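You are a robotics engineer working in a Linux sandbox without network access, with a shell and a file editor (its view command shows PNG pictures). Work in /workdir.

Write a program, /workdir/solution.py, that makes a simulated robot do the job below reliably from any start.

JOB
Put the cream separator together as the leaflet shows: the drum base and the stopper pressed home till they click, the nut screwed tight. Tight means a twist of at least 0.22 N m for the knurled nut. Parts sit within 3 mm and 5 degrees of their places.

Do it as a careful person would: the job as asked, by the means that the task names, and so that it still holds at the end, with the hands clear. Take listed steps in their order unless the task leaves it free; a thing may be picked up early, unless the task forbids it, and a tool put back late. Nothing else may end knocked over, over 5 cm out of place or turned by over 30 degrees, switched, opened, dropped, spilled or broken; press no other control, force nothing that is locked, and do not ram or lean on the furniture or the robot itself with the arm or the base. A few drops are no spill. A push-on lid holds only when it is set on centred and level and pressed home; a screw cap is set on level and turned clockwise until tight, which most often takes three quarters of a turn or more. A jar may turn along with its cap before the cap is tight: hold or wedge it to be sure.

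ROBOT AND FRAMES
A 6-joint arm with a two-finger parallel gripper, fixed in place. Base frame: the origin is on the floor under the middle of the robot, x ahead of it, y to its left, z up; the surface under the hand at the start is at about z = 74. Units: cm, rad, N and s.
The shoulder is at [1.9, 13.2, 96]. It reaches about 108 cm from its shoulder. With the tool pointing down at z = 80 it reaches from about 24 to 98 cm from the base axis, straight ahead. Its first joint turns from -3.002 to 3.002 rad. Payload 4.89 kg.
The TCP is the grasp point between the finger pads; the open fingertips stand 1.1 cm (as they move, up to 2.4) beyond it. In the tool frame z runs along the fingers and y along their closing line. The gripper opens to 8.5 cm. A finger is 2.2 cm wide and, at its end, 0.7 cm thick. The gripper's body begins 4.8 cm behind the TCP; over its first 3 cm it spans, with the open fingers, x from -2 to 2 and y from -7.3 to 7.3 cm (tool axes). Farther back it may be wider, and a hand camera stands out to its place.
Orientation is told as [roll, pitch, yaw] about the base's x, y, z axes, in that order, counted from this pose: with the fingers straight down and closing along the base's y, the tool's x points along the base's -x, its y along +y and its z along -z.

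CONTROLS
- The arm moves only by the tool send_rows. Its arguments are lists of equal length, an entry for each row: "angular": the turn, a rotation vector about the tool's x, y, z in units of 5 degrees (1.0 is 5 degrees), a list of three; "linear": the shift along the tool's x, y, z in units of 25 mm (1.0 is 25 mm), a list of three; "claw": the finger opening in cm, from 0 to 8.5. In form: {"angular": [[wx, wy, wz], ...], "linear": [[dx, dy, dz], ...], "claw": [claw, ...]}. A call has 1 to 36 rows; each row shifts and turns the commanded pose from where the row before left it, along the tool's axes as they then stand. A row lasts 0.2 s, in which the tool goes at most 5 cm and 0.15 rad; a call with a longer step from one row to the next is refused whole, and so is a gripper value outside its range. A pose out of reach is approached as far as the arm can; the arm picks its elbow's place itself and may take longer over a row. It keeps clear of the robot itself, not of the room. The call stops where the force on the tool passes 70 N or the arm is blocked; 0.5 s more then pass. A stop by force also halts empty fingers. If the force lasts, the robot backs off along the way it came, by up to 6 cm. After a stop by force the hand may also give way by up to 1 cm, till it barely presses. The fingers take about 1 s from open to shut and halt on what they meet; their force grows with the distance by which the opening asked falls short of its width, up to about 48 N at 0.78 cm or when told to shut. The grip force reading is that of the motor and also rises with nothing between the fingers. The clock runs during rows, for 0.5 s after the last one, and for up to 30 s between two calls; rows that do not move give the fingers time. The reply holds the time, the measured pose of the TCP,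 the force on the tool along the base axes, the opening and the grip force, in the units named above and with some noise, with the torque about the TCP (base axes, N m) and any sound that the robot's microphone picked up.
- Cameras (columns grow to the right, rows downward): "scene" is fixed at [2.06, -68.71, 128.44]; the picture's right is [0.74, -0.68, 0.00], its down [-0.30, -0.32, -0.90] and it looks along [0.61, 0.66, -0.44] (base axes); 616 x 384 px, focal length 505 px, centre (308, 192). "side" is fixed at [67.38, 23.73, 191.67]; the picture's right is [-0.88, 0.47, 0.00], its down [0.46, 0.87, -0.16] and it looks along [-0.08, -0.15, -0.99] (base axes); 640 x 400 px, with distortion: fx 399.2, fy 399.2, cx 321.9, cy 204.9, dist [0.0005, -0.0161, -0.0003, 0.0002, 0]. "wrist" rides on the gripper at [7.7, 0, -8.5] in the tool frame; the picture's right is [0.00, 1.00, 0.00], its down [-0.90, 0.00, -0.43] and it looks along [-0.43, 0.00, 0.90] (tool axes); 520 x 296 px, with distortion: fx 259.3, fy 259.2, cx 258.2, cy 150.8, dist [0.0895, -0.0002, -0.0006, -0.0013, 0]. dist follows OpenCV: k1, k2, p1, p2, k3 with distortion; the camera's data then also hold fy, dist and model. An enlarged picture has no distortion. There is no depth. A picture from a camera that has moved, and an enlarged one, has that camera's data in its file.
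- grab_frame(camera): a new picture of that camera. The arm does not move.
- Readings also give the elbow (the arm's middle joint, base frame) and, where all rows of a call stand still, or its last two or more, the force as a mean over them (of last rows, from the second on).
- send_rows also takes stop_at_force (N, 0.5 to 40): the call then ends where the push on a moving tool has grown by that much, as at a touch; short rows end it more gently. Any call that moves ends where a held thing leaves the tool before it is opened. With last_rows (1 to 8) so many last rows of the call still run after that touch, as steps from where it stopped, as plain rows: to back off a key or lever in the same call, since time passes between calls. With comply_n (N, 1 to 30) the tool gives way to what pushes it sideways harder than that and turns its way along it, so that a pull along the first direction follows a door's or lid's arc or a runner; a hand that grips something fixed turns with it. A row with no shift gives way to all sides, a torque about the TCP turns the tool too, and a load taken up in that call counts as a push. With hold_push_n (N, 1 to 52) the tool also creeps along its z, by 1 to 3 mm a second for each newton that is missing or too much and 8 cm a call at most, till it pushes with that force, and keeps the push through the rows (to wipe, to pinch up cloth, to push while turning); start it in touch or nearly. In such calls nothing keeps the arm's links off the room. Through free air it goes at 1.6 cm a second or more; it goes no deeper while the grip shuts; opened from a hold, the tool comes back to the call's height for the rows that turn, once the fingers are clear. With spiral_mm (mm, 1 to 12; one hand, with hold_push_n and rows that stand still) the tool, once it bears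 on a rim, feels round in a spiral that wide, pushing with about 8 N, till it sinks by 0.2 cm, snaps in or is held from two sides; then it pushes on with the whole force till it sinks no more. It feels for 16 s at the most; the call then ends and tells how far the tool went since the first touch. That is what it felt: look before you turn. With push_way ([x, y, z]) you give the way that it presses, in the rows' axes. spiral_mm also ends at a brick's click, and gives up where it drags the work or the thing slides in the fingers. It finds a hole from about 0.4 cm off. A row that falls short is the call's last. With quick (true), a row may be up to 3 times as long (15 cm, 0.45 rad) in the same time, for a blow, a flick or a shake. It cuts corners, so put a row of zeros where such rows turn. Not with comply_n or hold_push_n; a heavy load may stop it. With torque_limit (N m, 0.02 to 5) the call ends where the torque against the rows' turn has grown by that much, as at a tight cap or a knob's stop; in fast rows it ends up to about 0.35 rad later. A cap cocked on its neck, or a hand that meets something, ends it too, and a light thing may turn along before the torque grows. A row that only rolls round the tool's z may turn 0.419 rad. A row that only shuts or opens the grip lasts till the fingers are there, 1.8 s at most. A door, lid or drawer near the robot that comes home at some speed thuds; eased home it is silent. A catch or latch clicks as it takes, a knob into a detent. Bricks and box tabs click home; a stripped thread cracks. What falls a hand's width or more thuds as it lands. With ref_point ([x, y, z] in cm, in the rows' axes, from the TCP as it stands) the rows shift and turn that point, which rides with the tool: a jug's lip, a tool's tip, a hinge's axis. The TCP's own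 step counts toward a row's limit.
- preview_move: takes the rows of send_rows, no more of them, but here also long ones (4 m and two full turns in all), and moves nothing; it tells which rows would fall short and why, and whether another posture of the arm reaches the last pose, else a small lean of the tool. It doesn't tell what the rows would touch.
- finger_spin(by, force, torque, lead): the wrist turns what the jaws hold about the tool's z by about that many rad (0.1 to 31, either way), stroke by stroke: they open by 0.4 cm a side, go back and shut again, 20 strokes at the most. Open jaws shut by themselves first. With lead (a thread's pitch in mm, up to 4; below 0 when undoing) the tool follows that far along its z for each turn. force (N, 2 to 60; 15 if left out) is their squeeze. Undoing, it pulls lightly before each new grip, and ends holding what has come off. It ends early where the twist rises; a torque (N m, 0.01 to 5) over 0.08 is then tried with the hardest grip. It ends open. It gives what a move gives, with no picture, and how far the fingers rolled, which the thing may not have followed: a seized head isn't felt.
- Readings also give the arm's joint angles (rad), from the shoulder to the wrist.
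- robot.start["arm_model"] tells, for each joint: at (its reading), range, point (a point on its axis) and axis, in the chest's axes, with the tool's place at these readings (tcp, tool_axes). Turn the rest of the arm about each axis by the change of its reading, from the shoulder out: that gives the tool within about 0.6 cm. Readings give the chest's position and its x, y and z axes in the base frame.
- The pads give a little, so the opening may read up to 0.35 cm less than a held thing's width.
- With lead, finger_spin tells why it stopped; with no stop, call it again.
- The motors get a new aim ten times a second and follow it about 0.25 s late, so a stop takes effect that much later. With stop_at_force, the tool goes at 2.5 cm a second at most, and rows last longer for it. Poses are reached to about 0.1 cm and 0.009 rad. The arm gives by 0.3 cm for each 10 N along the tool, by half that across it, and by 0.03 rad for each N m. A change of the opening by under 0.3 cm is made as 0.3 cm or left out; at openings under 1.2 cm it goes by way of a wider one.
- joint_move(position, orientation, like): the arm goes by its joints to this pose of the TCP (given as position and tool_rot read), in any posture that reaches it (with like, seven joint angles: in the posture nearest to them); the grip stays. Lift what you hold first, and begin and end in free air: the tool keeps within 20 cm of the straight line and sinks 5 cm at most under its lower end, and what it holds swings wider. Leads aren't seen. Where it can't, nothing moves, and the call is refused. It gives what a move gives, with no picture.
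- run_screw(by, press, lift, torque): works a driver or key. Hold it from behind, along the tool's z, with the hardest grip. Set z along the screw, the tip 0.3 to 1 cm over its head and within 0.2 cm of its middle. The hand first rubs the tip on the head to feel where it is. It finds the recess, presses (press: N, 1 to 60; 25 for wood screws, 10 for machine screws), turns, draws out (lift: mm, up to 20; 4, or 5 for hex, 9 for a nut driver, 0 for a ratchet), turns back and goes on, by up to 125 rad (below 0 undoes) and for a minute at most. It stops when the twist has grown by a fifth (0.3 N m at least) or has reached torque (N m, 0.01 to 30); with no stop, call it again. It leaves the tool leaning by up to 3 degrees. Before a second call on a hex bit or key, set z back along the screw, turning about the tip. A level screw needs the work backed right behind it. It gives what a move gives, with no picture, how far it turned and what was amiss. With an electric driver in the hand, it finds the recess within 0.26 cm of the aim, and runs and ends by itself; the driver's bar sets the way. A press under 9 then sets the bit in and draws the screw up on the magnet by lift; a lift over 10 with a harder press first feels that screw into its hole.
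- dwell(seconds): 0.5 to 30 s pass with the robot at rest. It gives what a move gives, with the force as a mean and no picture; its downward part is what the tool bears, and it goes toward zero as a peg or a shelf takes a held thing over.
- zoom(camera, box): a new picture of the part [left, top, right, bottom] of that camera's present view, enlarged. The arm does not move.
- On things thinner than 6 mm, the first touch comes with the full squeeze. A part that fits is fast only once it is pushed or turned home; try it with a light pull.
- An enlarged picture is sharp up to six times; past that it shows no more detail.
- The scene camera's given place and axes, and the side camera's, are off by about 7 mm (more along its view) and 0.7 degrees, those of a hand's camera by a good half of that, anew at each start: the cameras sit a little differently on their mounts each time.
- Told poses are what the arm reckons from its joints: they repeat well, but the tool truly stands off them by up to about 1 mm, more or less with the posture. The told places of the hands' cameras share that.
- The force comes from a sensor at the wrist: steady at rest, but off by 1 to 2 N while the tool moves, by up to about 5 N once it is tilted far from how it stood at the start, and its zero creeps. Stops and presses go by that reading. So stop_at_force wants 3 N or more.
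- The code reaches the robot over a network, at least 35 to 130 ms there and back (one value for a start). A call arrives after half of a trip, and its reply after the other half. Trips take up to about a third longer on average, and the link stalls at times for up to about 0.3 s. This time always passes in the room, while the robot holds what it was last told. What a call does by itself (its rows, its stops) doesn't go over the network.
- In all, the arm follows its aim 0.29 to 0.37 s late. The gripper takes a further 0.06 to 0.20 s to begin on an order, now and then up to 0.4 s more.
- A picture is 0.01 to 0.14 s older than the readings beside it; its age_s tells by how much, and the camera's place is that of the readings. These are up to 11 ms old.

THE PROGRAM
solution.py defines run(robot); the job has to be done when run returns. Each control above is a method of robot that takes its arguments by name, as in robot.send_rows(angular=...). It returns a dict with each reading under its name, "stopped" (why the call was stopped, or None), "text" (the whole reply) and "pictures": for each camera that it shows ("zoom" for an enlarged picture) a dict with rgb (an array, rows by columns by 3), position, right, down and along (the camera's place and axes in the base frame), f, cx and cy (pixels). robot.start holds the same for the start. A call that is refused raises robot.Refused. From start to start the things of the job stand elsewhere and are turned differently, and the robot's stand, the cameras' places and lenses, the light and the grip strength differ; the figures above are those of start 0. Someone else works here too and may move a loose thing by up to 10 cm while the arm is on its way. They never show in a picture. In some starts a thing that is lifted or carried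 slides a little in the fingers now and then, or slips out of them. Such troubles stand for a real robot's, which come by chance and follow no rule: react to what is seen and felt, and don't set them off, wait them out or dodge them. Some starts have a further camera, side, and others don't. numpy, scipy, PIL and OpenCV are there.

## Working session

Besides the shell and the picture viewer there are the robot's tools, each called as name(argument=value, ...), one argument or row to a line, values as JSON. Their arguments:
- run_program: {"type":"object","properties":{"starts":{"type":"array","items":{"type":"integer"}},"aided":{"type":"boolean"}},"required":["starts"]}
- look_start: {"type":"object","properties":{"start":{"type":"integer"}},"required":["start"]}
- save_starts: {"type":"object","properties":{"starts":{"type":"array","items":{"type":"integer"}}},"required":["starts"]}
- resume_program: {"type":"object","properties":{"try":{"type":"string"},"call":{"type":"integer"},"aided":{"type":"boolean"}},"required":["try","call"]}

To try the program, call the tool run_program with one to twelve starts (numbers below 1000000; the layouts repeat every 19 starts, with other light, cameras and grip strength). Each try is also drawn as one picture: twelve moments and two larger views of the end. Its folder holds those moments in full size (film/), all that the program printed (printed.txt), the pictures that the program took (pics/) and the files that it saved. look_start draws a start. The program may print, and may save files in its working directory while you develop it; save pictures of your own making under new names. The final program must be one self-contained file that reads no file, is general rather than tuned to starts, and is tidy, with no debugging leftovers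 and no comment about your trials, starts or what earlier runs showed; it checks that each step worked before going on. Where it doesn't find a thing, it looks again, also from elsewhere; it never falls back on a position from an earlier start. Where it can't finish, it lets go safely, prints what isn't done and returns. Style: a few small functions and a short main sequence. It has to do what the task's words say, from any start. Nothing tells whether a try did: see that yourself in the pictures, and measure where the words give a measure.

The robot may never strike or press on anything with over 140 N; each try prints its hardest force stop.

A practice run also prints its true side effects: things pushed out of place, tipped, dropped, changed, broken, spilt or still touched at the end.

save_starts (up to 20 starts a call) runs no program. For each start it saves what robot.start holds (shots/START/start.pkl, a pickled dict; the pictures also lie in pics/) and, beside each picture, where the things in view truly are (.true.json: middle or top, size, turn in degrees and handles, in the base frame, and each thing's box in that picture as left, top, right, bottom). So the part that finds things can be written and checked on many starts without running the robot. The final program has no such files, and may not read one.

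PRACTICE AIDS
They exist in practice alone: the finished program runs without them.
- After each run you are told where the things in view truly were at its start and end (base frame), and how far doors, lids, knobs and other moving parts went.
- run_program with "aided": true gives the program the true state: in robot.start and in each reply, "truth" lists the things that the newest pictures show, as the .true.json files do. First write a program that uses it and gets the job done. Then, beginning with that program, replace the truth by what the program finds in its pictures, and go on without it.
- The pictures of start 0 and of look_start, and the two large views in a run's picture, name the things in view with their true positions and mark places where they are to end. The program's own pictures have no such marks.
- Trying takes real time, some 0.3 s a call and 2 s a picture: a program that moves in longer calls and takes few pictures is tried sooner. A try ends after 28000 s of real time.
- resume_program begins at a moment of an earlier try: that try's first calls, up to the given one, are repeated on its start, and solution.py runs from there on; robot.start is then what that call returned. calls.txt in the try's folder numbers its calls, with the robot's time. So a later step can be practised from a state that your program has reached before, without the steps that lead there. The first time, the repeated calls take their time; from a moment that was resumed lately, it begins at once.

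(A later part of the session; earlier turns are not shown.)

```bash
cd /workdir && cat src/a_arm.py src/b_eye.py
```

```text
"""Assembles the cream separator. Units: cm, rad, N. Poses are 4x4 matrices in the base frame."""
import itertools
from collections import namedtuple
from types import SimpleNamespace

import cv2
import numpy as np
from scipy.spatial.transform import Rotation

UP = np.array([0.0, 0.0, 1.0])
FINGERS_DOWN = np.diag([-1.0, 1.0, -1.0, 1.0])


class Trouble(Exception):
    """A step did not work out."""


# ---------------------------------------------------------------- geometry

def pose(at=(0, 0, 0), yaw=0.0, pitch=0.0, roll=0.0):
    T = np.eye(4)
    T[:3, :3] = Rotation.from_euler("xyz", [roll, pitch, yaw]).as_matrix()
    T[:3, 3] = at
    return T


def tool_pose(at, yaw=0.0, pitch=0.0, roll=0.0):
    return pose(at, yaw, pitch, roll) @ FINGERS_DOWN


def nudge(step):
    """The pose for a shift (first three numbers) and a rotation vector (last three)."""
    T = pose(step[:3])
    T[:3, :3] = Rotation.from_rotvec(step[3:]).as_matrix()
    return T


def twist(T):
    return np.r_[T[:3, 3], Rotation.from_matrix(T[:3, :3]).as_rotvec()]


def shifted(T, by):
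    return pose(by) @ T


def raised(T, by):
    return shifted(T, by * UP)


def drawn_back(T, by):
    return T @ pose((0, 0, -by))


def apply(T, points):
    return np.asarray(points, float) @ T[:3, :3].T + T[:3, 3]


def inverse(T):
    return np.linalg.inv(T)


def unit(v):
    return v / np.maximum(np.linalg.norm(v, axis=-1, keepdims=True), 1e-12)


def wrap(angle):
    return (angle + np.pi) % (2 * np.pi) - np.pi


def lean(T):
    """Angle between a pose's z axis and the vertical."""
    return np.arccos(np.clip(T[2, 2], -1, 1))


def heading(T):
    return np.arctan2(T[1, 0], T[0, 0])


def apart(A, B):
    """Horizontal distance between two poses."""
    return np.linalg.norm(A[:2, 3] - B[:2, 3])


def tip_reach(width):
    """How far the fingertips stand beyond the TCP at this opening."""
    return np.interp(width, [0, 1.2, 2.5, 4, 5.5, 7, 8.5], [2.41, 2.45, 2.41, 2.27, 2.03, 1.66, 1.1])


# ---------------------------------------------------------------- arm

class Arm:
    FLANGE, WRIST_LINK, SIDESTEP, UPPER, FORE = 24.2, 10.0, 13.4, 42.5, 39.2

    def __init__(self, robot):
        self.robot = robot
        self.shoulder = np.add(robot.start["chest position"], robot.start["arm_model"]["point"][0])
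        self.claw = min(robot.start["width"], 8.5)
        self.heard = ""
        self.read(robot.start)
        self.aim = self.T

    def read(self, reply):
        roll, pitch, yaw = reply["tool_rot"]
        self.T = tool_pose(reply["position"], yaw, pitch, roll)
        self.width = reply["width"]
        self.force = np.array(reply.get("mean force", reply["force"]), float)
        self.reply = reply
        self.heard += reply["text"]
        return reply

    def posture(self, T):
        """Where the arm's joints stand for a tool pose, and whether it is in easy reach."""
        x, y, z, at = T[:3].T
        wrist = at - self.FLANGE * z
        off = wrist - self.shoulder
        radius = np.hypot(*off[:2])
        swing = np.arctan2(off[1], off[0]) - np.arcsin(min(self.SIDESTEP / radius, 1))
        ahead, left = np.array([np.cos(swing), np.sin(swing), 0]), np.array([-np.sin(swing), np.cos(swing), 0])
        link = unit(np.cross(z, left))
        knuckle = wrist - self.WRIST_LINK * link
        span = knuckle - self.SIDESTEP * left - self.shoulder
        length = np.linalg.norm(span)
        rise = np.arctan2(span[2], span @ ahead) + np.arccos(
            np.clip((self.UPPER ** 2 + length ** 2 - self.FORE ** 2) / (2 * self.UPPER * length), -1, 1))
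        spin = np.arctan2(y @ link, -x @ link)
        return SimpleNamespace(
            swing=swing, spin=spin, stretch=length,
            chain=[self.shoulder + self.UPPER * (np.cos(rise) * ahead + np.sin(rise) * UP), self.shoulder + span, knuckle, wrist],
            ok=18 < length < self.UPPER + self.FORE - 1 and span @ ahead > 12 and abs(spin) < 2.9 and abs(z @ left) < 0.9)

    def angles(self, T):
        """Yaw, pitch and roll of a tool pose, with the yaw counted within the wrist's travel."""
        roll, pitch, yaw = Rotation.from_matrix((T @ FINGERS_DOWN)[:3, :3]).as_euler("xyz")
        stand = self.posture(T)
        return np.array([stand.swing - stand.spin + wrap(yaw - stand.swing + stand.spin), pitch, roll])

    def way(self, A, B, step, swing=0.13):
        """Evenly spaced poses from A (left out) to B."""
        a, b = np.r_[A[:3, 3], self.angles(A)], np.r_[B[:3, 3], self.angles(B)]
        count = int(np.ceil(max(np.linalg.norm((b - a)[:3]) / step, np.abs((b - a)[3:]).sum() / swing, 1)))
        return [tool_pose(q[:3], *q[3:]) for q in np.linspace(a, b, count + 1)[1:]]

    def follow(self, poses, **options):
        """Sends the poses as rows; returns why the arm stopped early, or None."""
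        steps = [twist(inverse(A) @ B) for A, B in zip([self.aim] + poses, poses)]
        for first in range(0, len(steps), 36):
            batch = np.array(steps[first:first + 36])
            reply = self.read(self.robot.send_rows(
                linear=(batch[:, :3] / 2.5).tolist(), angular=(np.degrees(batch[:, 3:]) / 5).tolist(),
                claw=[float(self.claw)] * len(batch), **options))
            if reply["stopped"]:
                self.aim = self.T
                return reply["stopped"]
        self.aim = self.T if "hold_push_n" in options else poses[-1]
        return None

    def move(self, *goals, step=4.0):
        """Goes through the goals in free air and comes to rest. Tells whether it ended right at the last one."""
        poses = [self.aim]
        for goal in goals:
            poses += self.way(poses[-1], goal, step) + [goal]
        stopped = self.follow(poses[1:] + [goals[-1]])
        if stopped:
            raise Trouble("the arm was stopped on its way: " + stopped)
        error = twist(inverse(self.aim) @ self.T)
        close = np.linalg.norm(error[:3]) < 0.09 and np.linalg.norm(error[3:]) < 0.008
        self.aim = self.aim @ nudge(error * (0.3 if close else 1))
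        return close

    def settle(self, *goals, step=4.0):
        """A move that takes out its remaining error."""
        self.move(*goals, step=step) or self.move(goals[-1]) or self.move(goals[-1])

    def feel(self, goal, force=5.0, step=0.5):
        """Goes toward the goal until something is touched; tells whether it was."""
        return bool(self.follow(self.way(self.aim, goal, step) + [goal] * 2, stop_at_force=force))

    def press(self, force, rows=8, **options):
        """Pushes straight down with this force for a while."""
        return self.follow([self.aim] * rows, hold_push_n=force, push_way=(-self.aim[2, :3]).tolist(), **options)

    def grip(self, claw):
        self.claw = float(np.clip(claw, 0, 8.5))
        self.follow([self.aim])
        return self.width

    def rest(self, seconds=0.6):
        self.read(self.robot.dwell(seconds=seconds))


# ---------------------------------------------------------------- camera

class View:
    """An undistorted picture of the wrist camera."""

    def __init__(self, picture, eye):
        self.eye, self.rgb, self.f = eye, picture["rgb"], picture["f"]
        self.centre = np.array([picture["cx"], picture["cy"]]) - 0.5
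        self.told = camera_pose(picture)
        self.tool, self.width = eye.arm.T, eye.arm.width
        smooth = cv2.GaussianBlur(np.sqrt(self.rgb.astype(np.float32) / 255), (0, 0), 0.8)
        self.gradient = [cv2.Sobel(smooth, cv2.CV_32F, *order) / 8 for order in ((1, 0), (0, 1))]
        self.cache = {}

    @property
    def T(self):
        return self.told @ self.eye.correction

    def project(self, points):
        local = apply(inverse(self.T), points)
        return local[..., :2] / np.maximum(local[..., 2:], 1e-3) * self.f + self.centre

    def pixels_per_cm(self, point):
        return self.f / np.linalg.norm(point - self.T[:3, 3])

    def inside(self, uv, margin=2):
        return np.all((uv > margin) & (uv < np.array(self.rgb.shape[1::-1]) - 1 - margin), axis=-1)

    def trace(self, points, tangents):
        """Pixels and picture normals of points on edges."""
        uv = self.project(points)
        along = unit(self.project(points + 0.01 * tangents) - uv)
        return uv, along[..., ::-1] * [1, -1]

    def contrast(self, uv, normals):
        """Strength of the edge with the given normal at each pixel (rows of pixels, one normal a row)."""
        gx, gy = (cv2.remap(g, uv.astype(np.float32), None, cv2.INTER_LINEAR) for g in self.gradient)
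        nx, ny = normals[:, None, :1], normals[:, None, 1:]
        return np.maximum(np.linalg.norm(gx * nx + gy * ny, axis=-1) - np.linalg.norm(gy * nx - gx * ny, axis=-1), 0)

    def edge_offsets(self, uv, normals, reach):
        """How far along each normal the nearest clear edge lies; NaN where there is none."""
        t = np.arange(-reach - 0.5, reach + 0.6, 0.5)
        strength = self.contrast(uv[:, None] + t[:, None] * normals[:, None], normals)
        low, mid, high = strength[:, :-2], strength[:, 1:-1], strength[:, 2:]
        peaks = (mid >= low) & (mid > high) & (mid > 0.006)
        rows, best = np.arange(len(uv)), (peaks * np.sqrt(mid) * (1 - 0.6 * (t[1:-1] / t[-1]) ** 2)).argmax(1)
        low, mid, high = low[rows, best], mid[rows, best], high[rows, best]
        offsets = t[best + 1] + 0.25 * (low - high) / np.minimum(low - 2 * mid + high, -1e-9)
        return np.where(peaks[rows, best], offsets, np.nan)

    def edge_maps(self, slack):
        """Thin edges sorted into eight directions, each spread over `slack` pixels."""
        if slack not in self.cache:
            gx, gy = self.gradient
            xx, yy, xy = (gx * gx).sum(2), (gy * gy).sum(2), (gx * gy).sum(2)
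            angle, size = 0.5 * np.arctan2(2 * xy, xx - yy), np.sqrt(np.hypot(xx - yy, 2 * xy))
            v, u = np.indices(size.shape, dtype=np.float32)
            beside = [cv2.remap(size, u + s * np.cos(angle), v + s * np.sin(angle), cv2.INTER_LINEAR) for s in (-1, 1)]
            strength = np.clip(size / 0.02 - 0.2, 0, 1) * (size >= np.maximum(*beside))
            spread = np.ones((2 * slack + 1,) * 2, np.uint8)
            self.cache[slack] = np.stack([cv2.GaussianBlur(cv2.dilate(
                strength * (np.cos(2 * angle - k * np.pi / 4) > 0.75), spread), (0, 0), 0.7 * slack) for k in range(8)])
            self.cache[slack][:, [0, -1]] = self.cache[slack][:, :, [0, -1]] = 0
        return self.cache[slack]

    def pixels(self, points, shifts):
        """Row and column of the points, for each of the shifts."""
        back = inverse(self.T)
        x, y, z = np.float32(apply(back, points).T[:, None]) + np.float32(back[:3, :3] @ shifts.T)[..., None]
        return tuple(np.int32(self.f * q / z + (c + 0.5)).clip(0, n - 1) for q, c, n in zip((y, x), self.centre[::-1], self.rgb.shape))

    def edge_scores(self, points, tangents, shifts, step):
        """For each shift (rows) and point (columns), how well an edge there lies on one of the picture."""
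        maps = self.edge_maps(max(1, int(round(0.5 * step * self.pixels_per_cm(points.mean(0))))))
        normals = self.trace(points, tangents)[1]
        bins = np.round(np.arctan2(normals[:, 1], normals[:, 0]) * 8 / np.pi).astype(int) % 8
        return maps[(bins, *self.pixels(points, shifts))]

    def tint(self, colour):
        """The pixels of a colour, judged against the wood of the table."""
        if colour not in self.cache:
            red, green, blue = np.log(cv2.GaussianBlur(self.rgb.astype(np.float32), (0, 0), 0.7) + 4).transpose(2, 0, 1)
            warm, sunny = red - green, green - blue
            wood = (warm > 0.09) & (warm < 0.45) & (sunny > 0.01) & (sunny < 0.45)
            light, glow, brown = (v - np.median(v[wood] if wood.mean() > 0.05 else v) for v in (green, red, red - blue))
            grey = (warm > -0.13) & (np.abs(sunny) < 0.23) & ((warm < 0.13) | (brown < -0.15))
            bluish = (warm < -0.12) & (sunny < -0.2)
            self.cache.update(
                wood=wood, blue=bluish, red=(warm > 0.42) & (sunny < 0.2), yellow=(sunny > 0.45) & (sunny - warm > 0.3),
                pale=grey & (light > -0.25), white=grey & (light > 0.33), dark=(glow < -0.35) & (brown < -0.17) & ~bluish)
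        return self.cache[colour]

    def share_of(self, colour, points):
        """The share of the points that show in this colour."""
        uv = self.project(points)
        u, v = np.round(uv[self.inside(uv)]).astype(int).T
        return self.tint(colour)[v, u].sum() / max(len(u), 1)

    def share_round(self, colour, points, reach):
        """The share of this colour in a band round the points' outline, `reach` cm wide."""
        uv = np.int32(self.project(points).clip(-2000, 2000))
        band, outline = np.zeros(self.rgb.shape[:2], np.uint8), cv2.convexHull(uv)
        cv2.polylines(band, [outline], True, 1, int(2 * reach * self.pixels_per_cm(points.mean(0))) + 1)
        cv2.fillPoly(band, [outline], 0)
        return self.tint(colour)[band > 0].sum() / max(band.sum(), 1)

    def behind_fingers(self, points):
        """Which points the gripper hides."""
        eye, local = apply(inverse(self.tool), self.T[:3, 3]), apply(inverse(self.tool), points)
        hidden = np.zeros(len(points), bool)
        for x in np.linspace(-1.3, 1.3, 6):
            part = (x - eye[0]) / np.minimum(local[:, 0] - eye[0], -1e-6)
            at = eye + part[:, None] * (local - eye)
            back, out = tip_reach(self.width) - at[:, 2], np.abs(at[:, 1]) - self.width / 2
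            hidden |= (part < 1) & (back > -0.15) & (out > -0.08) & (out < np.interp(back, [1.2, 1.8, 4, 6], [0.9, 1.7, 2.4, 7]))
        return hidden


def camera_pose(picture):
    T = pose(picture["position"])
    T[:3, :3] = Rotation.from_matrix(np.array([picture["right"], picture["down"], picture["along"]]).T).as_matrix()
    return T


class Eye:
    """The wrist camera, with the correction of its told mounting."""

    def __init__(self, arm):
        self.arm, self.lens = arm, arm.robot.start["pictures"]["wrist"]
        self.size = np.array(self.lens["rgb"].shape[1::-1])
        self.mount = inverse(arm.T) @ camera_pose(self.lens)
        self.correction = np.eye(4)

    def zoom(self, box):
        reply = self.arm.robot.zoom(camera="wrist", box=[int(round(b)) for b in box])
        return View(reply["pictures"]["zoom"], self)

    def close_up(self, points):
        """The largest sharp picture that holds the points."""
        local = apply(inverse(self.arm.T @ self.mount @ self.correction), points)
        uv = local[:, :2] / np.maximum(local[:, 2:], 1) * self.lens["f"] + [self.lens["cx"], self.lens["cy"]]
        low, high = np.clip(uv.min(0), 0, self.size), np.clip(uv.max(0), 0, self.size)
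        span = self.size * np.clip(((high - low) / self.size).max(), 1 / 6, 1)
        corner = np.clip((low + high - span) / 2, 0, self.size - span)
        return self.zoom(np.r_[corner, corner + span])

    def wide(self):
        """The part of the picture that the fingers leave free."""
        return self.zoom(np.r_[0.2, 0, 0.8, 0.6] * np.tile(self.size, 2))

    def aimed(self, target, distance, yaw, slant):
        """The tool pose that puts the target in the middle of the wide picture, seen at a slant from the vertical."""
        sight = self.mount[:3, :3] @ unit(np.array([0, -0.24, 1]))
        T = tool_pose((0, 0, 0), yaw, np.arctan2(-sight[0], sight[2]) - slant)
        return shifted(T, target - apply(T, self.mount[:3, 3] + distance * sight))
```

```bash
cd /workdir && cat src/c_shapes.py src/d_fit.py
```

```text
# ---------------------------------------------------------------- the parts' shapes

class Shape:
    """A turned part. `outline` lists its section as (radius, height) from the foot; corners marked with a third
    number show as edges: 1 for a circle, 2 for the flank up to the next corner, 3 for both. `wires` are further
    straight edges, and `annex` is a shape that is fixed to it, with its pose."""

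    CELL, PAD, SIDES = 0.025, 8, (-1, 1)

    def __init__(self, colour, outline, wires=(), annex=None):
        self.section = np.array([corner[:2] for corner in outline], float)
        marks = [corner[2] if len(corner) > 2 else 0 for corner in outline]
        self.circles = self.section[[m in (1, 3) for m in marks]]
        self.flanks = [self.section[i:i + 2] for i, m in enumerate(marks) if m in (2, 3)]
        self.colour, self.wires, self.annex = colour, wires, annex
        self.radius, self.height = np.abs(self.section).max(0)
        self.middle, self.bound = np.array([0, 0, self.height / 2]), np.hypot(self.radius, self.height / 2)
        self.skin = np.concatenate([ring(r, z, int(6 + 3 * abs(r)))[0] for a, b in zip(self.section, self.section[1:])
                                    for r, z in np.linspace(a, b, int(np.linalg.norm(b - a) / 0.7) + 3)[1:-1]])
        self.corner = np.array([-self.radius, 0]) - self.PAD
        solid = np.zeros(np.int_((np.array([self.height, 2 * self.radius]) + 2 * self.PAD) / self.CELL), np.uint8)
        for side in self.SIDES:
            cv2.fillPoly(solid, [np.round((self.section * [side, 1] - self.corner) / self.CELL).astype(np.int32)], 1)
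        self.field = self.CELL * (cv2.distanceTransform(1 - solid, cv2.DIST_L2, 5) - cv2.distanceTransform(solid, cv2.DIST_L2, 5))

    def section_distance(self, across, height):
        rows, columns = (np.int_((value - low) / self.CELL + 0.5).clip(0, n - 1)
                         for value, low, n in zip((height, across), self.corner[::-1], self.field.shape))
        return self.field[rows, columns]

    def body_distance(self, points):
        return self.section_distance(np.hypot(points[..., 0], points[..., 1]), points[..., 2])

    def distance(self, points):
        """Distance from the part's surface, below zero inside; the points are in the part's frame."""
        gap = self.body_distance(points)
        return np.minimum(gap, self.annex[0].distance(apply(inverse(self.annex[1]), points))) if self.annex else gap

    def hides(self, points, eye):
        """Which points the part covers, seen from the eye; all in the part's frame."""
        sight = unit(eye - points)
        nearest = ((self.middle - points) * sight).sum(1)
        near = np.linalg.norm(points + np.maximum(nearest, 0)[:, None] * sight - self.middle, axis=1) < self.bound
        steps = np.maximum(nearest[near] - self.bound, 0.12)[:, None] + np.arange(0, 2 * self.bound, 0.1)
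        near[near] = (self.distance(points[near, None] + sight[near, None] * steps[..., None]) < -0.06).any(1)
        return near

    def edges(self, eye):
        """Points and tangents of the edges that show from the eye, in the part's frame."""
        lines = [ring(r, z, int(np.clip(20 * r, 28, 90))) for r, z in self.circles]
        lines += [segment(*wire) for wire in self.wires]
        for (r0, z0), (r1, z1) in self.flanks:
            cosine = (r0 + (eye[2] - z0) * (r1 - r0) / (z1 - z0)) / max(np.hypot(*eye[:2]), 1e-6)
            for side in (-1, 1) if abs(cosine) < 0.95 else ():
                angle = np.arctan2(eye[1], eye[0]) + side * np.arccos(cosine)
                lines.append(segment(*[(r * np.cos(angle), r * np.sin(angle), z) for r, z in ((r0, z0), (r1, z1))]))
        if self.annex:
            annex, T = self.annex
            points, tangents = annex.edges(apply(inverse(T), eye))
            lines.append((apply(T, points), tangents @ T[:3, :3].T))
        points, tangents = (np.concatenate(column) for column in zip(*lines))
        shown = ~self.hides(points, eye)
        return points[shown], tangents[shown]

    def hull(self, margin=0.0):
        """Points round the part, in its frame."""
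        points = [ring(r + margin, z, 12)[0] for r, z in self.section]
        return np.concatenate(points + ([apply(self.annex[1], self.annex[0].hull(margin))] if self.annex else []))


class Board(Shape):
    """Something with the same section (x, height) all across its width."""

    SIDES = (1,)

    def __init__(self, outline, width, annex=None):
        super().__init__(None, outline, annex=annex)
        self.half = width / 2
        self.bound = np.hypot(self.bound, self.half)
        self.wires = [((x, -self.half, z), (x, self.half, z)) for x, z in self.circles]
        self.wires += [np.insert(flank, 1, y, axis=1) for flank in self.flanks for y in (-self.half, self.half)]
        self.circles = self.flanks = ()

    def body_distance(self, points):
        return np.maximum(self.section_distance(points[..., 0], points[..., 2]), np.abs(points[..., 1]) - self.half)


def ring(radius, z, count):
    angle = np.linspace(0, 2 * np.pi, count, endpoint=False)
    return (np.c_[radius * np.cos(angle), radius * np.sin(angle), np.full(count, z)],
            np.c_[-np.sin(angle), np.cos(angle), np.zeros(count)])


def segment(a, b, spacing=0.15):
    a, b = np.array(a, float), np.array(b, float)
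    count = int(np.clip(np.linalg.norm(b - a) / spacing, 3, 120))
    return np.linspace(a, b, count + 2)[1:-1], np.tile(unit(b - a), (count, 1))


def spout(colour, shoulder, bore, length, outlet):
    pipe = Shape(colour, [(0, 0), (bore, 0, 2), (bore, length, 1), (0, length)])
    return Shape(colour, [(5.1, 0), (5.39, 0, 3), (5.39, shoulder, 1), (4.99, shoulder), (4.99, shoulder + 0.6, 1),
                  (4.78, shoulder + 0.79, 1), (4.47, shoulder + 0.79, 1), (4.47, shoulder - 0.2), (4.26, shoulder - 0.4, 1),
                  (4.26, shoulder - 0.6), (5.1, shoulder - 0.6)], annex=(pipe, pose((5.4, 0, outlet), 0, np.radians(96))))


SHAPES = {
    "leaflet": Board([(-7.5, 0), (-7.5, 0.5, 3), (7.5, 26.5, 1), (7.5, 0)], 42),
    "peg board": Board([(-16.3, 0), (-16.3, 0.9, 3), (16.3, 0.9, 1), (16.3, 0)], 16),
    "peg": Shape(None, [(0, 0), (0.9, 0), (0.9, 4.3), (0, 4.3)]),
    "rack": Board([(-11, 0), (-11, 0.8, 3), (-2.3, 0.8), (-2.3, 1.68, 1), (-1.7, 1.68, 1), (-1.7, 0.8, 2), (1.7, 0.8), (1.7, 1.68, 1),
                   (2.3, 1.68, 1), (2.3, 0.8, 2), (4, 0.8, 1), (4, 0)], 8,
                  (Shape(None, [(0, 0), (1.4, 0), (1.4, 3, 1), (0.6, 3, 1), (0, 3)]), pose((-8.5, 0, 0)))),
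    "lugs": Board([(-1.15, 0), (-1.15, 0.35, 3), (1.15, 0.35, 1), (1.15, 0)], 17.5),
    "housing": Shape("pale", [(0, 0), (6.8, 0), (6.75, 1.5), (5.65, 7.4), (5.4, 7.8), (4.99, 7.8), (4.99, 8.47, 1), (4.78, 8.66, 1),
                              (4.47, 8.66, 1), (4.47, 7.8), (0.8, 7.8), (0.8, 8.36, 1), (0.5, 8.36), (0.5, 10), (0.34, 10.16, 1), (0, 10.16)]),
    "drum base": Shape("pale", [(0, 0), (3.8, 0), (3.79, 1.58, 1), (3.59, 1.58, 1), (3.48, 1.35), (3.48, 0.57, 1), (2.6, 0.57), (2.59, 0.76, 1),
                        (1.25, 2.44, 1), (0.9, 2.44, 2), (0.9, 7.67), (0.69, 7.88, 1), (0, 7.88)]),
    "sealing ring": Shape("dark", [(2.94, 0, 1), (3.39, 0, 1), (3.39, 0.35, 1), (2.94, 0.35, 1)]),
    "cone disc": Shape("pale", [(2.7, 0), (2.87, 0.05, 3), (1.4, 2, 1), (0.95, 2, 1), (0.95, 1.75), (1.3, 1.75)]),
    "top disc": Shape("white", [(2.7, 0), (2.87, 0.05, 3), (1.4, 1.92, 3), (1.4, 2.79, 1), (0.95, 2.79, 1), (0.95, 1.75), (1.3, 1.75)]),
    "hood": Shape("pale", [(3.1, 0), (3.4, 0, 2), (3.39, 2.79, 3), (1.8, 4.9, 3), (1.8, 6, 1), (0.95, 6, 1), (0.95, 4.8), (3.1, 2.5)]),
    "nut": Shape("yellow", [(0.91, 0), (1.68, 0, 3), (1.68, 1.24, 1), (0.91, 1.24, 1)]),
    "skim milk spout": spout("blue", 4.97, 0.95, 6.0, 3.43),
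    "cream spout": spout("pale", 3.39, 0.9, 4.5, 1.78),
    "float chamber": Shape("red", [(0, 0), (5.39, 0, 3), (5.38, 3.79, 1), (5.15, 3.79), (5.05, 3.68, 1), (5.05, 1.32), (2.9, 1.32), (2.9, 1.88, 1),
                            (2.7, 1.88), (2.5, 1.33, 1), (0.48, 1.31, 1), (0, 1.31)]),
    "float": Shape("yellow", [(0, 0), (2.4, 0.12, 3), (2.39, 1.42, 1), (2.24, 1.57, 1), (0, 1.57)]),
    "milk bowl": Shape("pale", [(0, 0), (5, 0), (5.4, 1), (7.97, 3.9), (7.97, 6.99, 1), (7.61, 6.98, 1), (7.61, 4, 1), (5.18, 1.2, 1), (1.09, 1.2),
                        (1.09, 2.81, 1), (0.75, 2.82, 1), (0.62, 2.6), (0.62, 0.5), (0, 0.5)]),
    "stopper": Shape("dark", [(0, 0), (0.35, 0, 1), (0.55, 0.2, 2), (0.55, 6.2), (0.85, 6.2, 1), (1.15, 6.5, 2), (1.15, 8), (0.95, 8.2, 1), (0, 8.2)]),
}


# ---------------------------------------------------------------- fitting a shape to pictures

class Thing:
    """Something with a shape at a pose."""

    def __init__(self, name, T, shape=None):
        self.name, self.shape, self.T = name, shape or SHAPES[name], T

    def moved(self, T):
        return Thing(self.name, T, self.shape)

    @property
    def middle(self):
        return apply(self.T, self.shape.middle)

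    def distance(self, points):
        return self.shape.distance(apply(inverse(self.T), points))

    def hides(self, points, eye):
        back = inverse(self.T)
        return self.shape.hides(apply(back, points), apply(back, eye))


def showing(view, points, cover):
    shown = view.inside(view.project(points)) & ~view.behind_fingers(points)
    for other in cover:
        shown[shown] = ~other.hides(points[shown], view.T[:3, 3])
    return shown


def visible_edges(view, thing, cover):
    """Points and tangents of the edges that show in the view. `cover` lists the things that may hide them."""
    points, tangents = thing.shape.edges(apply(inverse(thing.T), view.T[:3, 3]))
    points, tangents = apply(thing.T, points), tangents @ thing.T[:3, :3].T
    shown = showing(view, points, cover)
    return points[shown], tangents[shown]


def visible_skin(view, thing, cover):
    points = apply(thing.T, thing.shape.skin)
    return points[showing(view, points, [thing, *cover])]


def search(views, thing, spans, step, cover=(), by_colour=False):
    """The best match on a grid of poses round the thing's, and its score. `spans` gives the half ranges along and
    about the base's axes."""
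    middle = thing.middle
    edges = [(view, *visible_edges(view, thing, cover)) for view in views]
    edges = [(view, points - middle, tangents) for view, points, tangents in edges if len(points) > 15]
    if not edges:
        return thing, 0.0
    spread = np.concatenate([points for _, points, _ in edges])
    every = len(spread) // 150 + 1
    steps = [step] * 3 + [step / np.percentile(np.linalg.norm(np.cross(spread, axis), axis=1), 80) for axis in np.eye(3)]
    axes = [np.linspace(-span, span, 2 * int(np.ceil(span / s)) + 1) for span, s in zip(spans, steps)]
    shifts, turns = (np.stack(np.meshgrid(*part), -1).reshape(-1, 3) for part in (axes[:3], axes[3:]))
    turns = [nudge(np.r_[middle, turn]) for turn in turns]
    scores = np.array([np.hstack([view.edge_scores(apply(T, points[::every]), tangents[::every] @ T[:3, :3].T, shifts, step)
                                  for view, points, tangents in edges]).mean(1) for T in turns])
    if by_colour:
        view, skin = views[0], visible_skin(views[0], thing, cover) - middle
        scores *= [0.4 + 0.6 * view.tint(thing.shape.colour)[view.pixels(apply(T, skin), shifts)].sum(1) / max(len(skin), 1) for T in turns]
    turn, shift = np.unravel_index(scores.argmax(), scores.shape)
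    return thing.moved(shifted(turns[turn], shifts[shift]) @ shifted(thing.T, -middle)), scores.max()


def fit(views, thing, freedom, cover=(), reaches=(0.14, 0.08, 0.05)):
    """Draws the thing's edges onto the pictures' edges. `freedom` tells how far its pose may be off along and about the
    base's axes. Returns the thing at its new pose and the share of its edges that was found."""
    frame, total, share = pose(thing.middle), np.zeros(6), 0.0
    prior = np.diag(1 / np.maximum(freedom, 1e-6) ** 2)
    for reach in reaches:
        slopes, gaps, slack = [], [], []
        for view in views:
            points, tangents = visible_edges(view, thing, cover)
            if len(points) > 15:
                scale = view.pixels_per_cm(thing.middle)
                uv, normals = view.trace(points, tangents)
                pull = np.stack([((view.project(points + 0.01 * axis) - uv) * normals).sum(1) / 0.01 for axis in np.eye(3)], 1)
                slopes.append(np.c_[pull, np.cross(points - frame[:3, 3], pull)])
                gaps.append(view.edge_offsets(uv, normals, max(2, round(reach * scale))))
                slack.append(np.full(len(points), max(0.7, 0.4 * reaches[-1] * scale)))
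        if not gaps:
            return thing, 0.0
        slopes, gaps, slack = map(np.concatenate, (slopes, gaps, slack))
        found, step = np.isfinite(gaps), np.zeros(6)
        slopes, gaps, slack = slopes[found], gaps[found], slack[found]
        for width in (3, 2, 1, 1, 0.7, 0.7):
            weights = 0.2 / slack ** 2 / (1 + ((gaps - slopes @ step) / (width * slack)) ** 2) ** 2
            step = np.linalg.solve(slopes.T * weights @ slopes + prior, slopes.T * weights @ gaps - prior @ total)
        thing, total = thing.moved(frame @ nudge(step) @ inverse(frame) @ thing.T), total + step
        share = np.sum(np.abs(gaps - slopes @ step) < slack) / len(found)
    return thing, share


def calibrate(eye, views, thing):
    """Corrects the camera's mounting so that all views agree on where an upright thing stands; returns the thing."""
    for spans in ((1.2, 1.2, 0.9, 0, 0, 0), (0.2, 0.2, 0.2, 0, 0, 0), (0,) * 6):
        prior = np.c_[np.diag([0.02 / 0.5] * 3 + [0.02 / 0.008] * 3), np.zeros((6, 3))]
        rows, wanted = [prior], [-prior[:, :6] @ twist(eye.correction)]
        for view in views:
            seen, share = fit([view], search([view], thing, spans, 0.12)[0], (1, 1, 1, 0, 0, 0))
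            if share > 0.5:
                mark, expected = (apply(inverse(view.T) @ T, (0, 0, 8.6)) for T in (seen.T, thing.T))
                trust = np.eye(3) - 0.75 * np.outer(unit(mark), unit(mark))
                rows.append(trust @ np.c_[np.eye(3), np.cross(np.eye(3), mark).T, -view.T[:3, :3].T])
                wanted.append(trust @ (expected - mark))
        if len(rows) < 5:
            raise Trouble(f"the {thing.name} is not to be made out from close by")
        step = np.linalg.lstsq(np.concatenate(rows), np.concatenate(wanted), rcond=None)[0]
        note("calibrate", len(rows) - 1, step, np.abs(np.concatenate(rows) @ step - np.concatenate(wanted))[6:].max())
        eye.correction, thing = eye.correction @ nudge(step[:6]), thing.moved(shifted(thing.T, step[6:]))
    return thing
```

```bash
cd /workdir && cat src/e_find.py src/f_plan.py
```

```text
# ---------------------------------------------------------------- finding things on the table

TILE, SEEN = 6.0, 0.45
ON_PEG, ON_RAILS = pose((0, 0, 2.14)), pose((0, 0, 1.68))
LYING = pose((0, 0, 0.86), 0, np.radians(84.5)) @ pose(-SHAPES["stopper"].middle)
RESTS = {"cone disc": [ON_PEG, pose()], "top disc": [ON_PEG, pose()], "sealing ring": [ON_RAILS, pose()], "stopper": [LYING]}


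def best_view(views, thing, cover):
    """The view that shows the thing most centrally, as a list of one or none."""
    def off_centre(view):
        size = np.array(view.rgb.shape[1::-1])
        room = size / 2 - min(thing.shape.bound, 8) * view.pixels_per_cm(thing.middle) * 0.6
        return np.max(np.abs(view.project(thing.middle) - size / 2) / np.maximum(room, 1))
    clear = (view for view in sorted(views, key=off_centre)
             if off_centre(view) < 1.25 and showing(view, apply(thing.T, thing.shape.hull()), cover).mean() > 0.6)
    return list(itertools.islice(clear, 1))


def coloured_area(view, thing, colour):
    """How many square cm of a colour show round the thing."""
    scale = view.pixels_per_cm(thing.middle)
    low, high = (np.int_(view.project(thing.middle) + side * (thing.shape.bound + TILE / 2) * scale).clip(0) for side in (-1, 1))
    return view.tint(colour)[low[1]:high[1], low[0]:high[0]].sum() / scale ** 2


def overlaps(thing, others):
    return any(np.linalg.norm((thing.middle - other.middle)[:2]) < 0.7 * (thing.shape.radius + other.shape.radius)
               for other in others if other.shape.colour)


def aim_pipe(views, spout, cover):
    """Turns a spout so that its pipe lies where the pictures show it."""
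    def score(guess):
        pipe = Thing("pipe", guess.T @ spout.shape.annex[1], spout.shape.annex[0])
        body = spout.moved(guess.T @ pose(yaw=np.pi))
        return search(best_view(views, pipe, cover), pipe, np.zeros(6), 0.5, [*cover, body], by_colour=True)[1]
    return max((spout.moved(spout.T @ pose(yaw=yaw)) for yaw in np.radians(range(0, 360, 4))), key=score)


def sighting(views, thing, cover):
    """Looks for the thing within half a tile of its pose; returns a rating and the thing."""
    lying, handed = lean(thing.T) > 1, bool(thing.shape.annex)
    seen = best_view(views, thing, [other for other in cover if not other.shape.colour])
    if not seen or coloured_area(seen[0], thing, thing.shape.colour) < 3 or coloured_area(seen[0], thing, "wood") < 25:
        return 0, thing
    thing, score = search(seen, thing, (TILE / 2, TILE / 2, 0, 0, 0, np.pi * lying), 0.3, cover, by_colour=True)
    seen = score > 0.25 and not overlaps(thing, cover) and best_view(views, thing, cover)
    if not seen:
        return 0, thing
    if handed:
        thing = aim_pipe(views, thing, cover)
    thing, score = search(seen, thing, (0.6, 0.6, 0, 0, 0, 0.1 * (lying or handed)), 0.2, cover, by_colour=True)
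    thing, share = fit(seen, thing, (0.5, 0.5, 0.3, 0.005, 0.005, 0.1 * (lying or handed)), cover, (0.3, 0.2, 0.1))
    on_wood = seen[0].share_round("wood", apply(thing.T, thing.shape.hull()), 1.5)
    in_colour = seen[0].share_of(thing.shape.colour, visible_skin(seen[0], thing, cover))
    return (score + share) / 2 * min(on_wood / 0.55, 1) * min(in_colour / (0.2 if thing.shape.colour == "pale" else 0.45), 1), thing


def find(views, name, count, table, known):
    """Up to `count` parts of this name that aren't among the known things."""
    tiles = [pose((x, y, table)) for x in np.arange(27, 112, TILE) for y in np.arange(-69, 70, TILE)]
    found = []
    for rest in RESTS.get(name, [pose()]):
        rated = [sighting(views, Thing(name, tile @ rest), known + found) for tile in tiles if len(found) < count]
        for rating, thing in sorted(rated, key=lambda pair: -pair[0]):
            if rating > SEEN and len(found) < count and not overlaps(thing, found):
                found.append(thing)
    return found


def find_leaflet(views, table):
    guesses = [Thing("leaflet", pose((x, y, table))) for x in (75, 90, 105) for y in range(-45, 46, 15)]
    leaflet = max((search(views, guess, (7.5, 7.5, 0, 0, 0, 0.5), 1.2) for guess in guesses), key=lambda pair: pair[1])[0]
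    leaflet, score = search(views, leaflet, (2, 2, 0, 0, 0, 0.1), 0.5)
    return [leaflet] if score > 0.6 else []


class Bench:
    """What is known of the table: the fixtures, the loose parts and the separator as far as it is built."""

    EASIEST_FIRST = ["milk bowl", "float chamber", "skim milk spout", "cream spout", "hood", "drum base", "float", "nut",
                     "top disc", "cone disc", "sealing ring", "stopper"]

    def __init__(self, table):
        self.table, self.fixtures, self.loose, self.stack = table, [], [], []

    @property
    def things(self):
        return self.fixtures + self.loose + self.stack

    def but(self, thing):
        return [other for other in self.things if other is not thing]

    def top(self):
        return max(thing.T[2, 3] + thing.shape.height for thing in self.stack)

    def forget(self, thing):
        self.loose = [other for other in self.loose if other is not thing]

    def take_stock(self, views, wanted):
        """Forgets the loose parts that the views show to be gone, and searches them for the wanted ones that are missing."""
        for thing in self.loose:
            if best_view(views, thing, self.but(thing)):
                rating, seen = sighting(views, thing, self.but(thing))
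                if rating < SEEN or apart(seen.T, thing.T) > 1:
                    self.forget(thing)
        found = []
        for name in self.EASIEST_FIRST:
            missing = wanted.count(name) - [thing.name for thing in self.loose].count(name)
            found += find(views, name, missing, self.table, self.things + found)
        self.loose += found
        self.note_supports(views, [thing for thing in found if thing.T[2, 3] > self.table + 1.4])

    def note_supports(self, views, parts):
        """Notes the rack or the pegs that these parts rest on."""
        def fixture(name, at, spans):
            guess = Thing(name, pose((*at[:2], self.table)))
            self.fixtures = [other for other in self.fixtures if other.name != name]
            self.fixtures.append(search(views, guess, spans, 0.2, self.loose)[0])
        pegs = [part.T[:3, 3] for part in parts if "disc" in part.name]
        self.fixtures += [Thing("peg", pose((*at[:2], self.table))) for at in pegs]
        if len(pegs) > 5:
            fixture("peg board", (np.min(pegs, 0) + np.max(pegs, 0)) / 2, (1, 1, 0, 0, 0, np.pi / 2))
        for part in parts:
            if part.name == "sealing ring":
                fixture("rack", part.middle, (0.6, 0.6, 0, 0, 0, np.pi))


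# ---------------------------------------------------------------- planning grasps and routes

Grip = namedtuple("Grip", "offset height low width opening tilts", defaults=[(0, 12, -12, 24, -24, 36, -36)])
Grip.__doc__ = """How a part is held: the jaws' distance from its axis, the heights of the contact and of the fingertips over its
foot, its width there, the opening to come with, and the tool's possible tilts about the closing line in degrees."""
GRIPS = {
    "drum base": Grip(0, 6.9, 5.9, 1.8, 4.5),
    "sealing ring": Grip(3.14, 0.17, -0.15, 0.45, 1.7, (42,)),
    "cone disc": Grip(0, 0.03, -0.4, 5.6, 6.9, (0,)),
    "top disc": Grip(0, 0.03, -0.4, 5.6, 6.9, (0,)),
    "hood": Grip(0, 5.5, 5.05, 3.6, 5.5),
    "nut": Grip(0, 0.7, 0.25, 3.36, 5.3, (0,)),
    "skim milk spout": Grip(4.67, 5.4, 5.1, 0.6, 1.8),
    "cream spout": Grip(4.67, 3.82, 3.52, 0.6, 1.8),
    "float chamber": Grip(5.21, 3.1, 2.3, 0.4, 1.8),
    "float": Grip(0, 1.1, 0.75, 4.8, 6.2),
    "milk bowl": Grip(7.77, 6, 5, 0.4, 2),
    "stopper": Grip(0, 6.9, None, 2.3, 3.6, (45, -45, 56, -56, 67, -67, 34, -34, 90, -90, 115, -115)),
}
HOVER, TALLEST = 6.0, 8.0


def pinch(grip, tilt):
    """The tool's pose for a grip at the origin that closes along y. A tilted finger bears with its lower corner."""
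    if grip.low is None:
        return drawn_back(tool_pose((0, 0, grip.height), 0, tilt), tip_reach(grip.width) - 1)
    rise, slope, sign = grip.height - grip.low, max(abs(tilt), 1e-6), np.copysign(1, tilt)
    corner = min(rise / np.sin(slope), 2.2) / np.cos(slope) / 2 - rise * np.tan(slope)
    return tool_pose((sign * corner, 0, grip.low), 0, tilt) @ pose((sign * 1.1, 0, -tip_reach(grip.width)))


def grasps(part, table):
    """The tool's possible poses in the part's frame, each with a cost."""
    grip = GRIPS[part.name]
    corners = [(x, y * (grip.opening / 2 + 0.7), tip_reach(grip.width)) for x in (-1.1, 1.1) for y in (-1, 1)]
    for tilt, side, azimuth in itertools.product(grip.tilts, {-grip.offset, grip.offset}, range(0, 360, 15)):
        grasp = pose(yaw=np.radians(azimuth)) @ shifted(pinch(grip, np.radians(tilt)), (0, side, 0))
        T = part.T @ grasp
        too_deep = max(table + 0.05 - apply(T, corners)[:, 2].min(), 0) / max(-T[2, 2], 0.01)
        if T[2, 2] < -0.5 and too_deep < 0.9:
            yield drawn_back(grasp, too_deep), 0.05 * abs(abs(tilt) - grip.tilts[0]) + too_deep


def hand_balls(width):
    """Balls (x, y, z, radius) in the tool frame that cover the hand and its camera."""
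    tip, half = tip_reach(width), width / 2
    jaw = [(x, half + 0.35, tip - 0.35, 0.35) for x in (-0.8, 0, 0.8)]
    jaw += [(x, half + 0.7, tip - back, 0.65) for x in (-0.5, 0.5) for back in (1.3, 2.2, 3.1)]
    jaw += [(x, half + 1.6, -2.4, 1.3) for x in (-0.7, 0.7)] + [(x, min(half + 3, 5.7), -4.4, 1.7) for x in (-0.4, 0.4)]
    jaw += [(0, y, z, 2.3) for y in (0, 2.5, 4.2 + 0.3 * half) for z in (-6.9, -8.8)] + [(0, 0.6, -10, 2.5)]
    body = [(0, 0, z, 4.2) for z in (-12, -15, -18, -21, -24)] + [(8, 0, -10, 2.6), (5, 0, -11, 2), (-4.2, 0, -10, 2.5)]
    return np.array(jaw + [(x, -y, z, r) for x, y, z, r in jaw] + body)


def gaps(centres, radii, things):
    """For each row of balls, its least distance from the things."""
    gap = np.full(centres.shape[:-1], 9.0)
    for thing in things:
        near = np.linalg.norm(centres - thing.middle, axis=-1) < thing.shape.bound + 12
        if near.any():
            gap[near] = np.minimum(gap[near], thing.distance(centres[near]))
    return (gap - radii).min(-1)


def room(arm, poses, balls, things):
    """For each tool pose, the clearance of the balls and of the arm from the things (-9 out of reach), and the height of
    the lowest ball."""
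    stands = [arm.posture(T) for T in poses]
    links = [np.r_[np.linspace(*stand.chain[:2], 6), stand.chain[2:]] for stand in stands]
    centres = np.concatenate([[apply(T, balls[:, :3]) for T in poses], links], axis=1)
    radii = np.r_[balls[:, 3], np.full(len(links[0]), 6.0)]
    return np.where([stand.ok for stand in stands], gaps(centres, radii, things), -9), (centres[..., 2] - radii).min(1)


def crowding(gap, least, ample):
    """The cost of a clearance."""
    return np.inf if gap < least else 3 * max(1 - gap / ample, 0) ** 2


def plan_grasp(arm, bench, part, goals, shunned=()):
    """The cheapest grasp that has room both where the part lies and at one of its goals, as (cost, grasp, goal).
    The goal is None if the part can only be taken up, and the grasp too if not even that."""
    balls, others = hand_balls(GRIPS[part.name].opening), bench.but(part)
    picks = []
    for grasp, cost in grasps(part, bench.table):
        T = part.T @ grasp
        gap, lowest = room(arm, [T, drawn_back(T, 2), drawn_back(T, HOVER), raised(T, 4), raised(T, TALLEST + 2)], balls, others)
        own = gaps(np.array([apply(drawn_back(T, back), balls[:, :3]) for back in (0, 1, 2)]), balls[:, 3], [part])
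        if lowest.min() > bench.table - 0.1 and own.min() > -0.1:
            cost += crowding(gap.min(), 0.05, 2) + 0.15 * abs(arm.angles(T)[0] - arm.angles(arm.aim)[0])
            picks.append((cost + sum(2 * (np.abs(twist(inverse(T) @ old)).max() < 0.7) for old in shunned), grasp))
    picks.sort(key=lambda pick: pick[0])
    best = (np.inf, picks[0][1] if picks and picks[0][0] < np.inf else None, None)
    for cost, grasp in picks:
        for goal in goals if cost < best[0] else ():
            T = goal @ grasp
            gap = room(arm, [T, raised(T, max(bench.top() + 2 - goal[2, 3], 2)), drawn_back(T, HOVER)], balls, others)[0]
            total = cost + crowding(gap.min(), -0.15, 1) + 0.15 * abs(arm.angles(T)[0] - arm.angles(part.T @ grasp)[0])
            total += 2 * max(abs(arm.posture(T).spin) - 2.2, 0)
            if total < best[0]:
                best = (total, grasp, goal)
    return best


def plan_route(arm, bench, goal, balls):
    """Two waypoints that take the hand up, across over everything on the table, and down to the goal."""
    def cost(first, second):
        waypoints = [shifted(arm.aim, first), shifted(goal, second)]
        legs = [arm.way(A, B, 2.5) for A, B in zip([arm.aim] + waypoints, waypoints + [goal])]
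        gap, lowest = room(arm, [arm.aim] + sum(legs, []), balls, bench.things)
        across = slice(len(legs[0]), len(legs[0]) + len(legs[1]) + 1)
        low = max(bench.table + TALLEST + 1.5 - lowest[across].min(), 0)
        tight = crowding(gap.min(), min(gap[0], gap[-1], 0.5) - 0.3, 1) + 10 * crowding(gap[across].min(), 0, 3)
        return tight + 3 * low + 0.1 * (np.linalg.norm(first) + np.linalg.norm(second)), waypoints

    best = (np.inf, None)
    rises = sorted(itertools.product((0, 2, 5, 9, 14, 20, 27), repeat=2), key=sum)
    detours = np.random.default_rng(0).uniform((-20, -20, 0), (15, 20, 25), (150, 2, 3))
    for first, second in [np.outer(pair, UP) for pair in rises] + list(detours):
        if 0.1 * (np.linalg.norm(first) + np.linalg.norm(second)) < best[0]:
            best = min(best, cost(first, second), key=lambda route: route[0])
    if best[1] is None:
        raise Trouble("there is no free way for the hand")
    return best[1]
```

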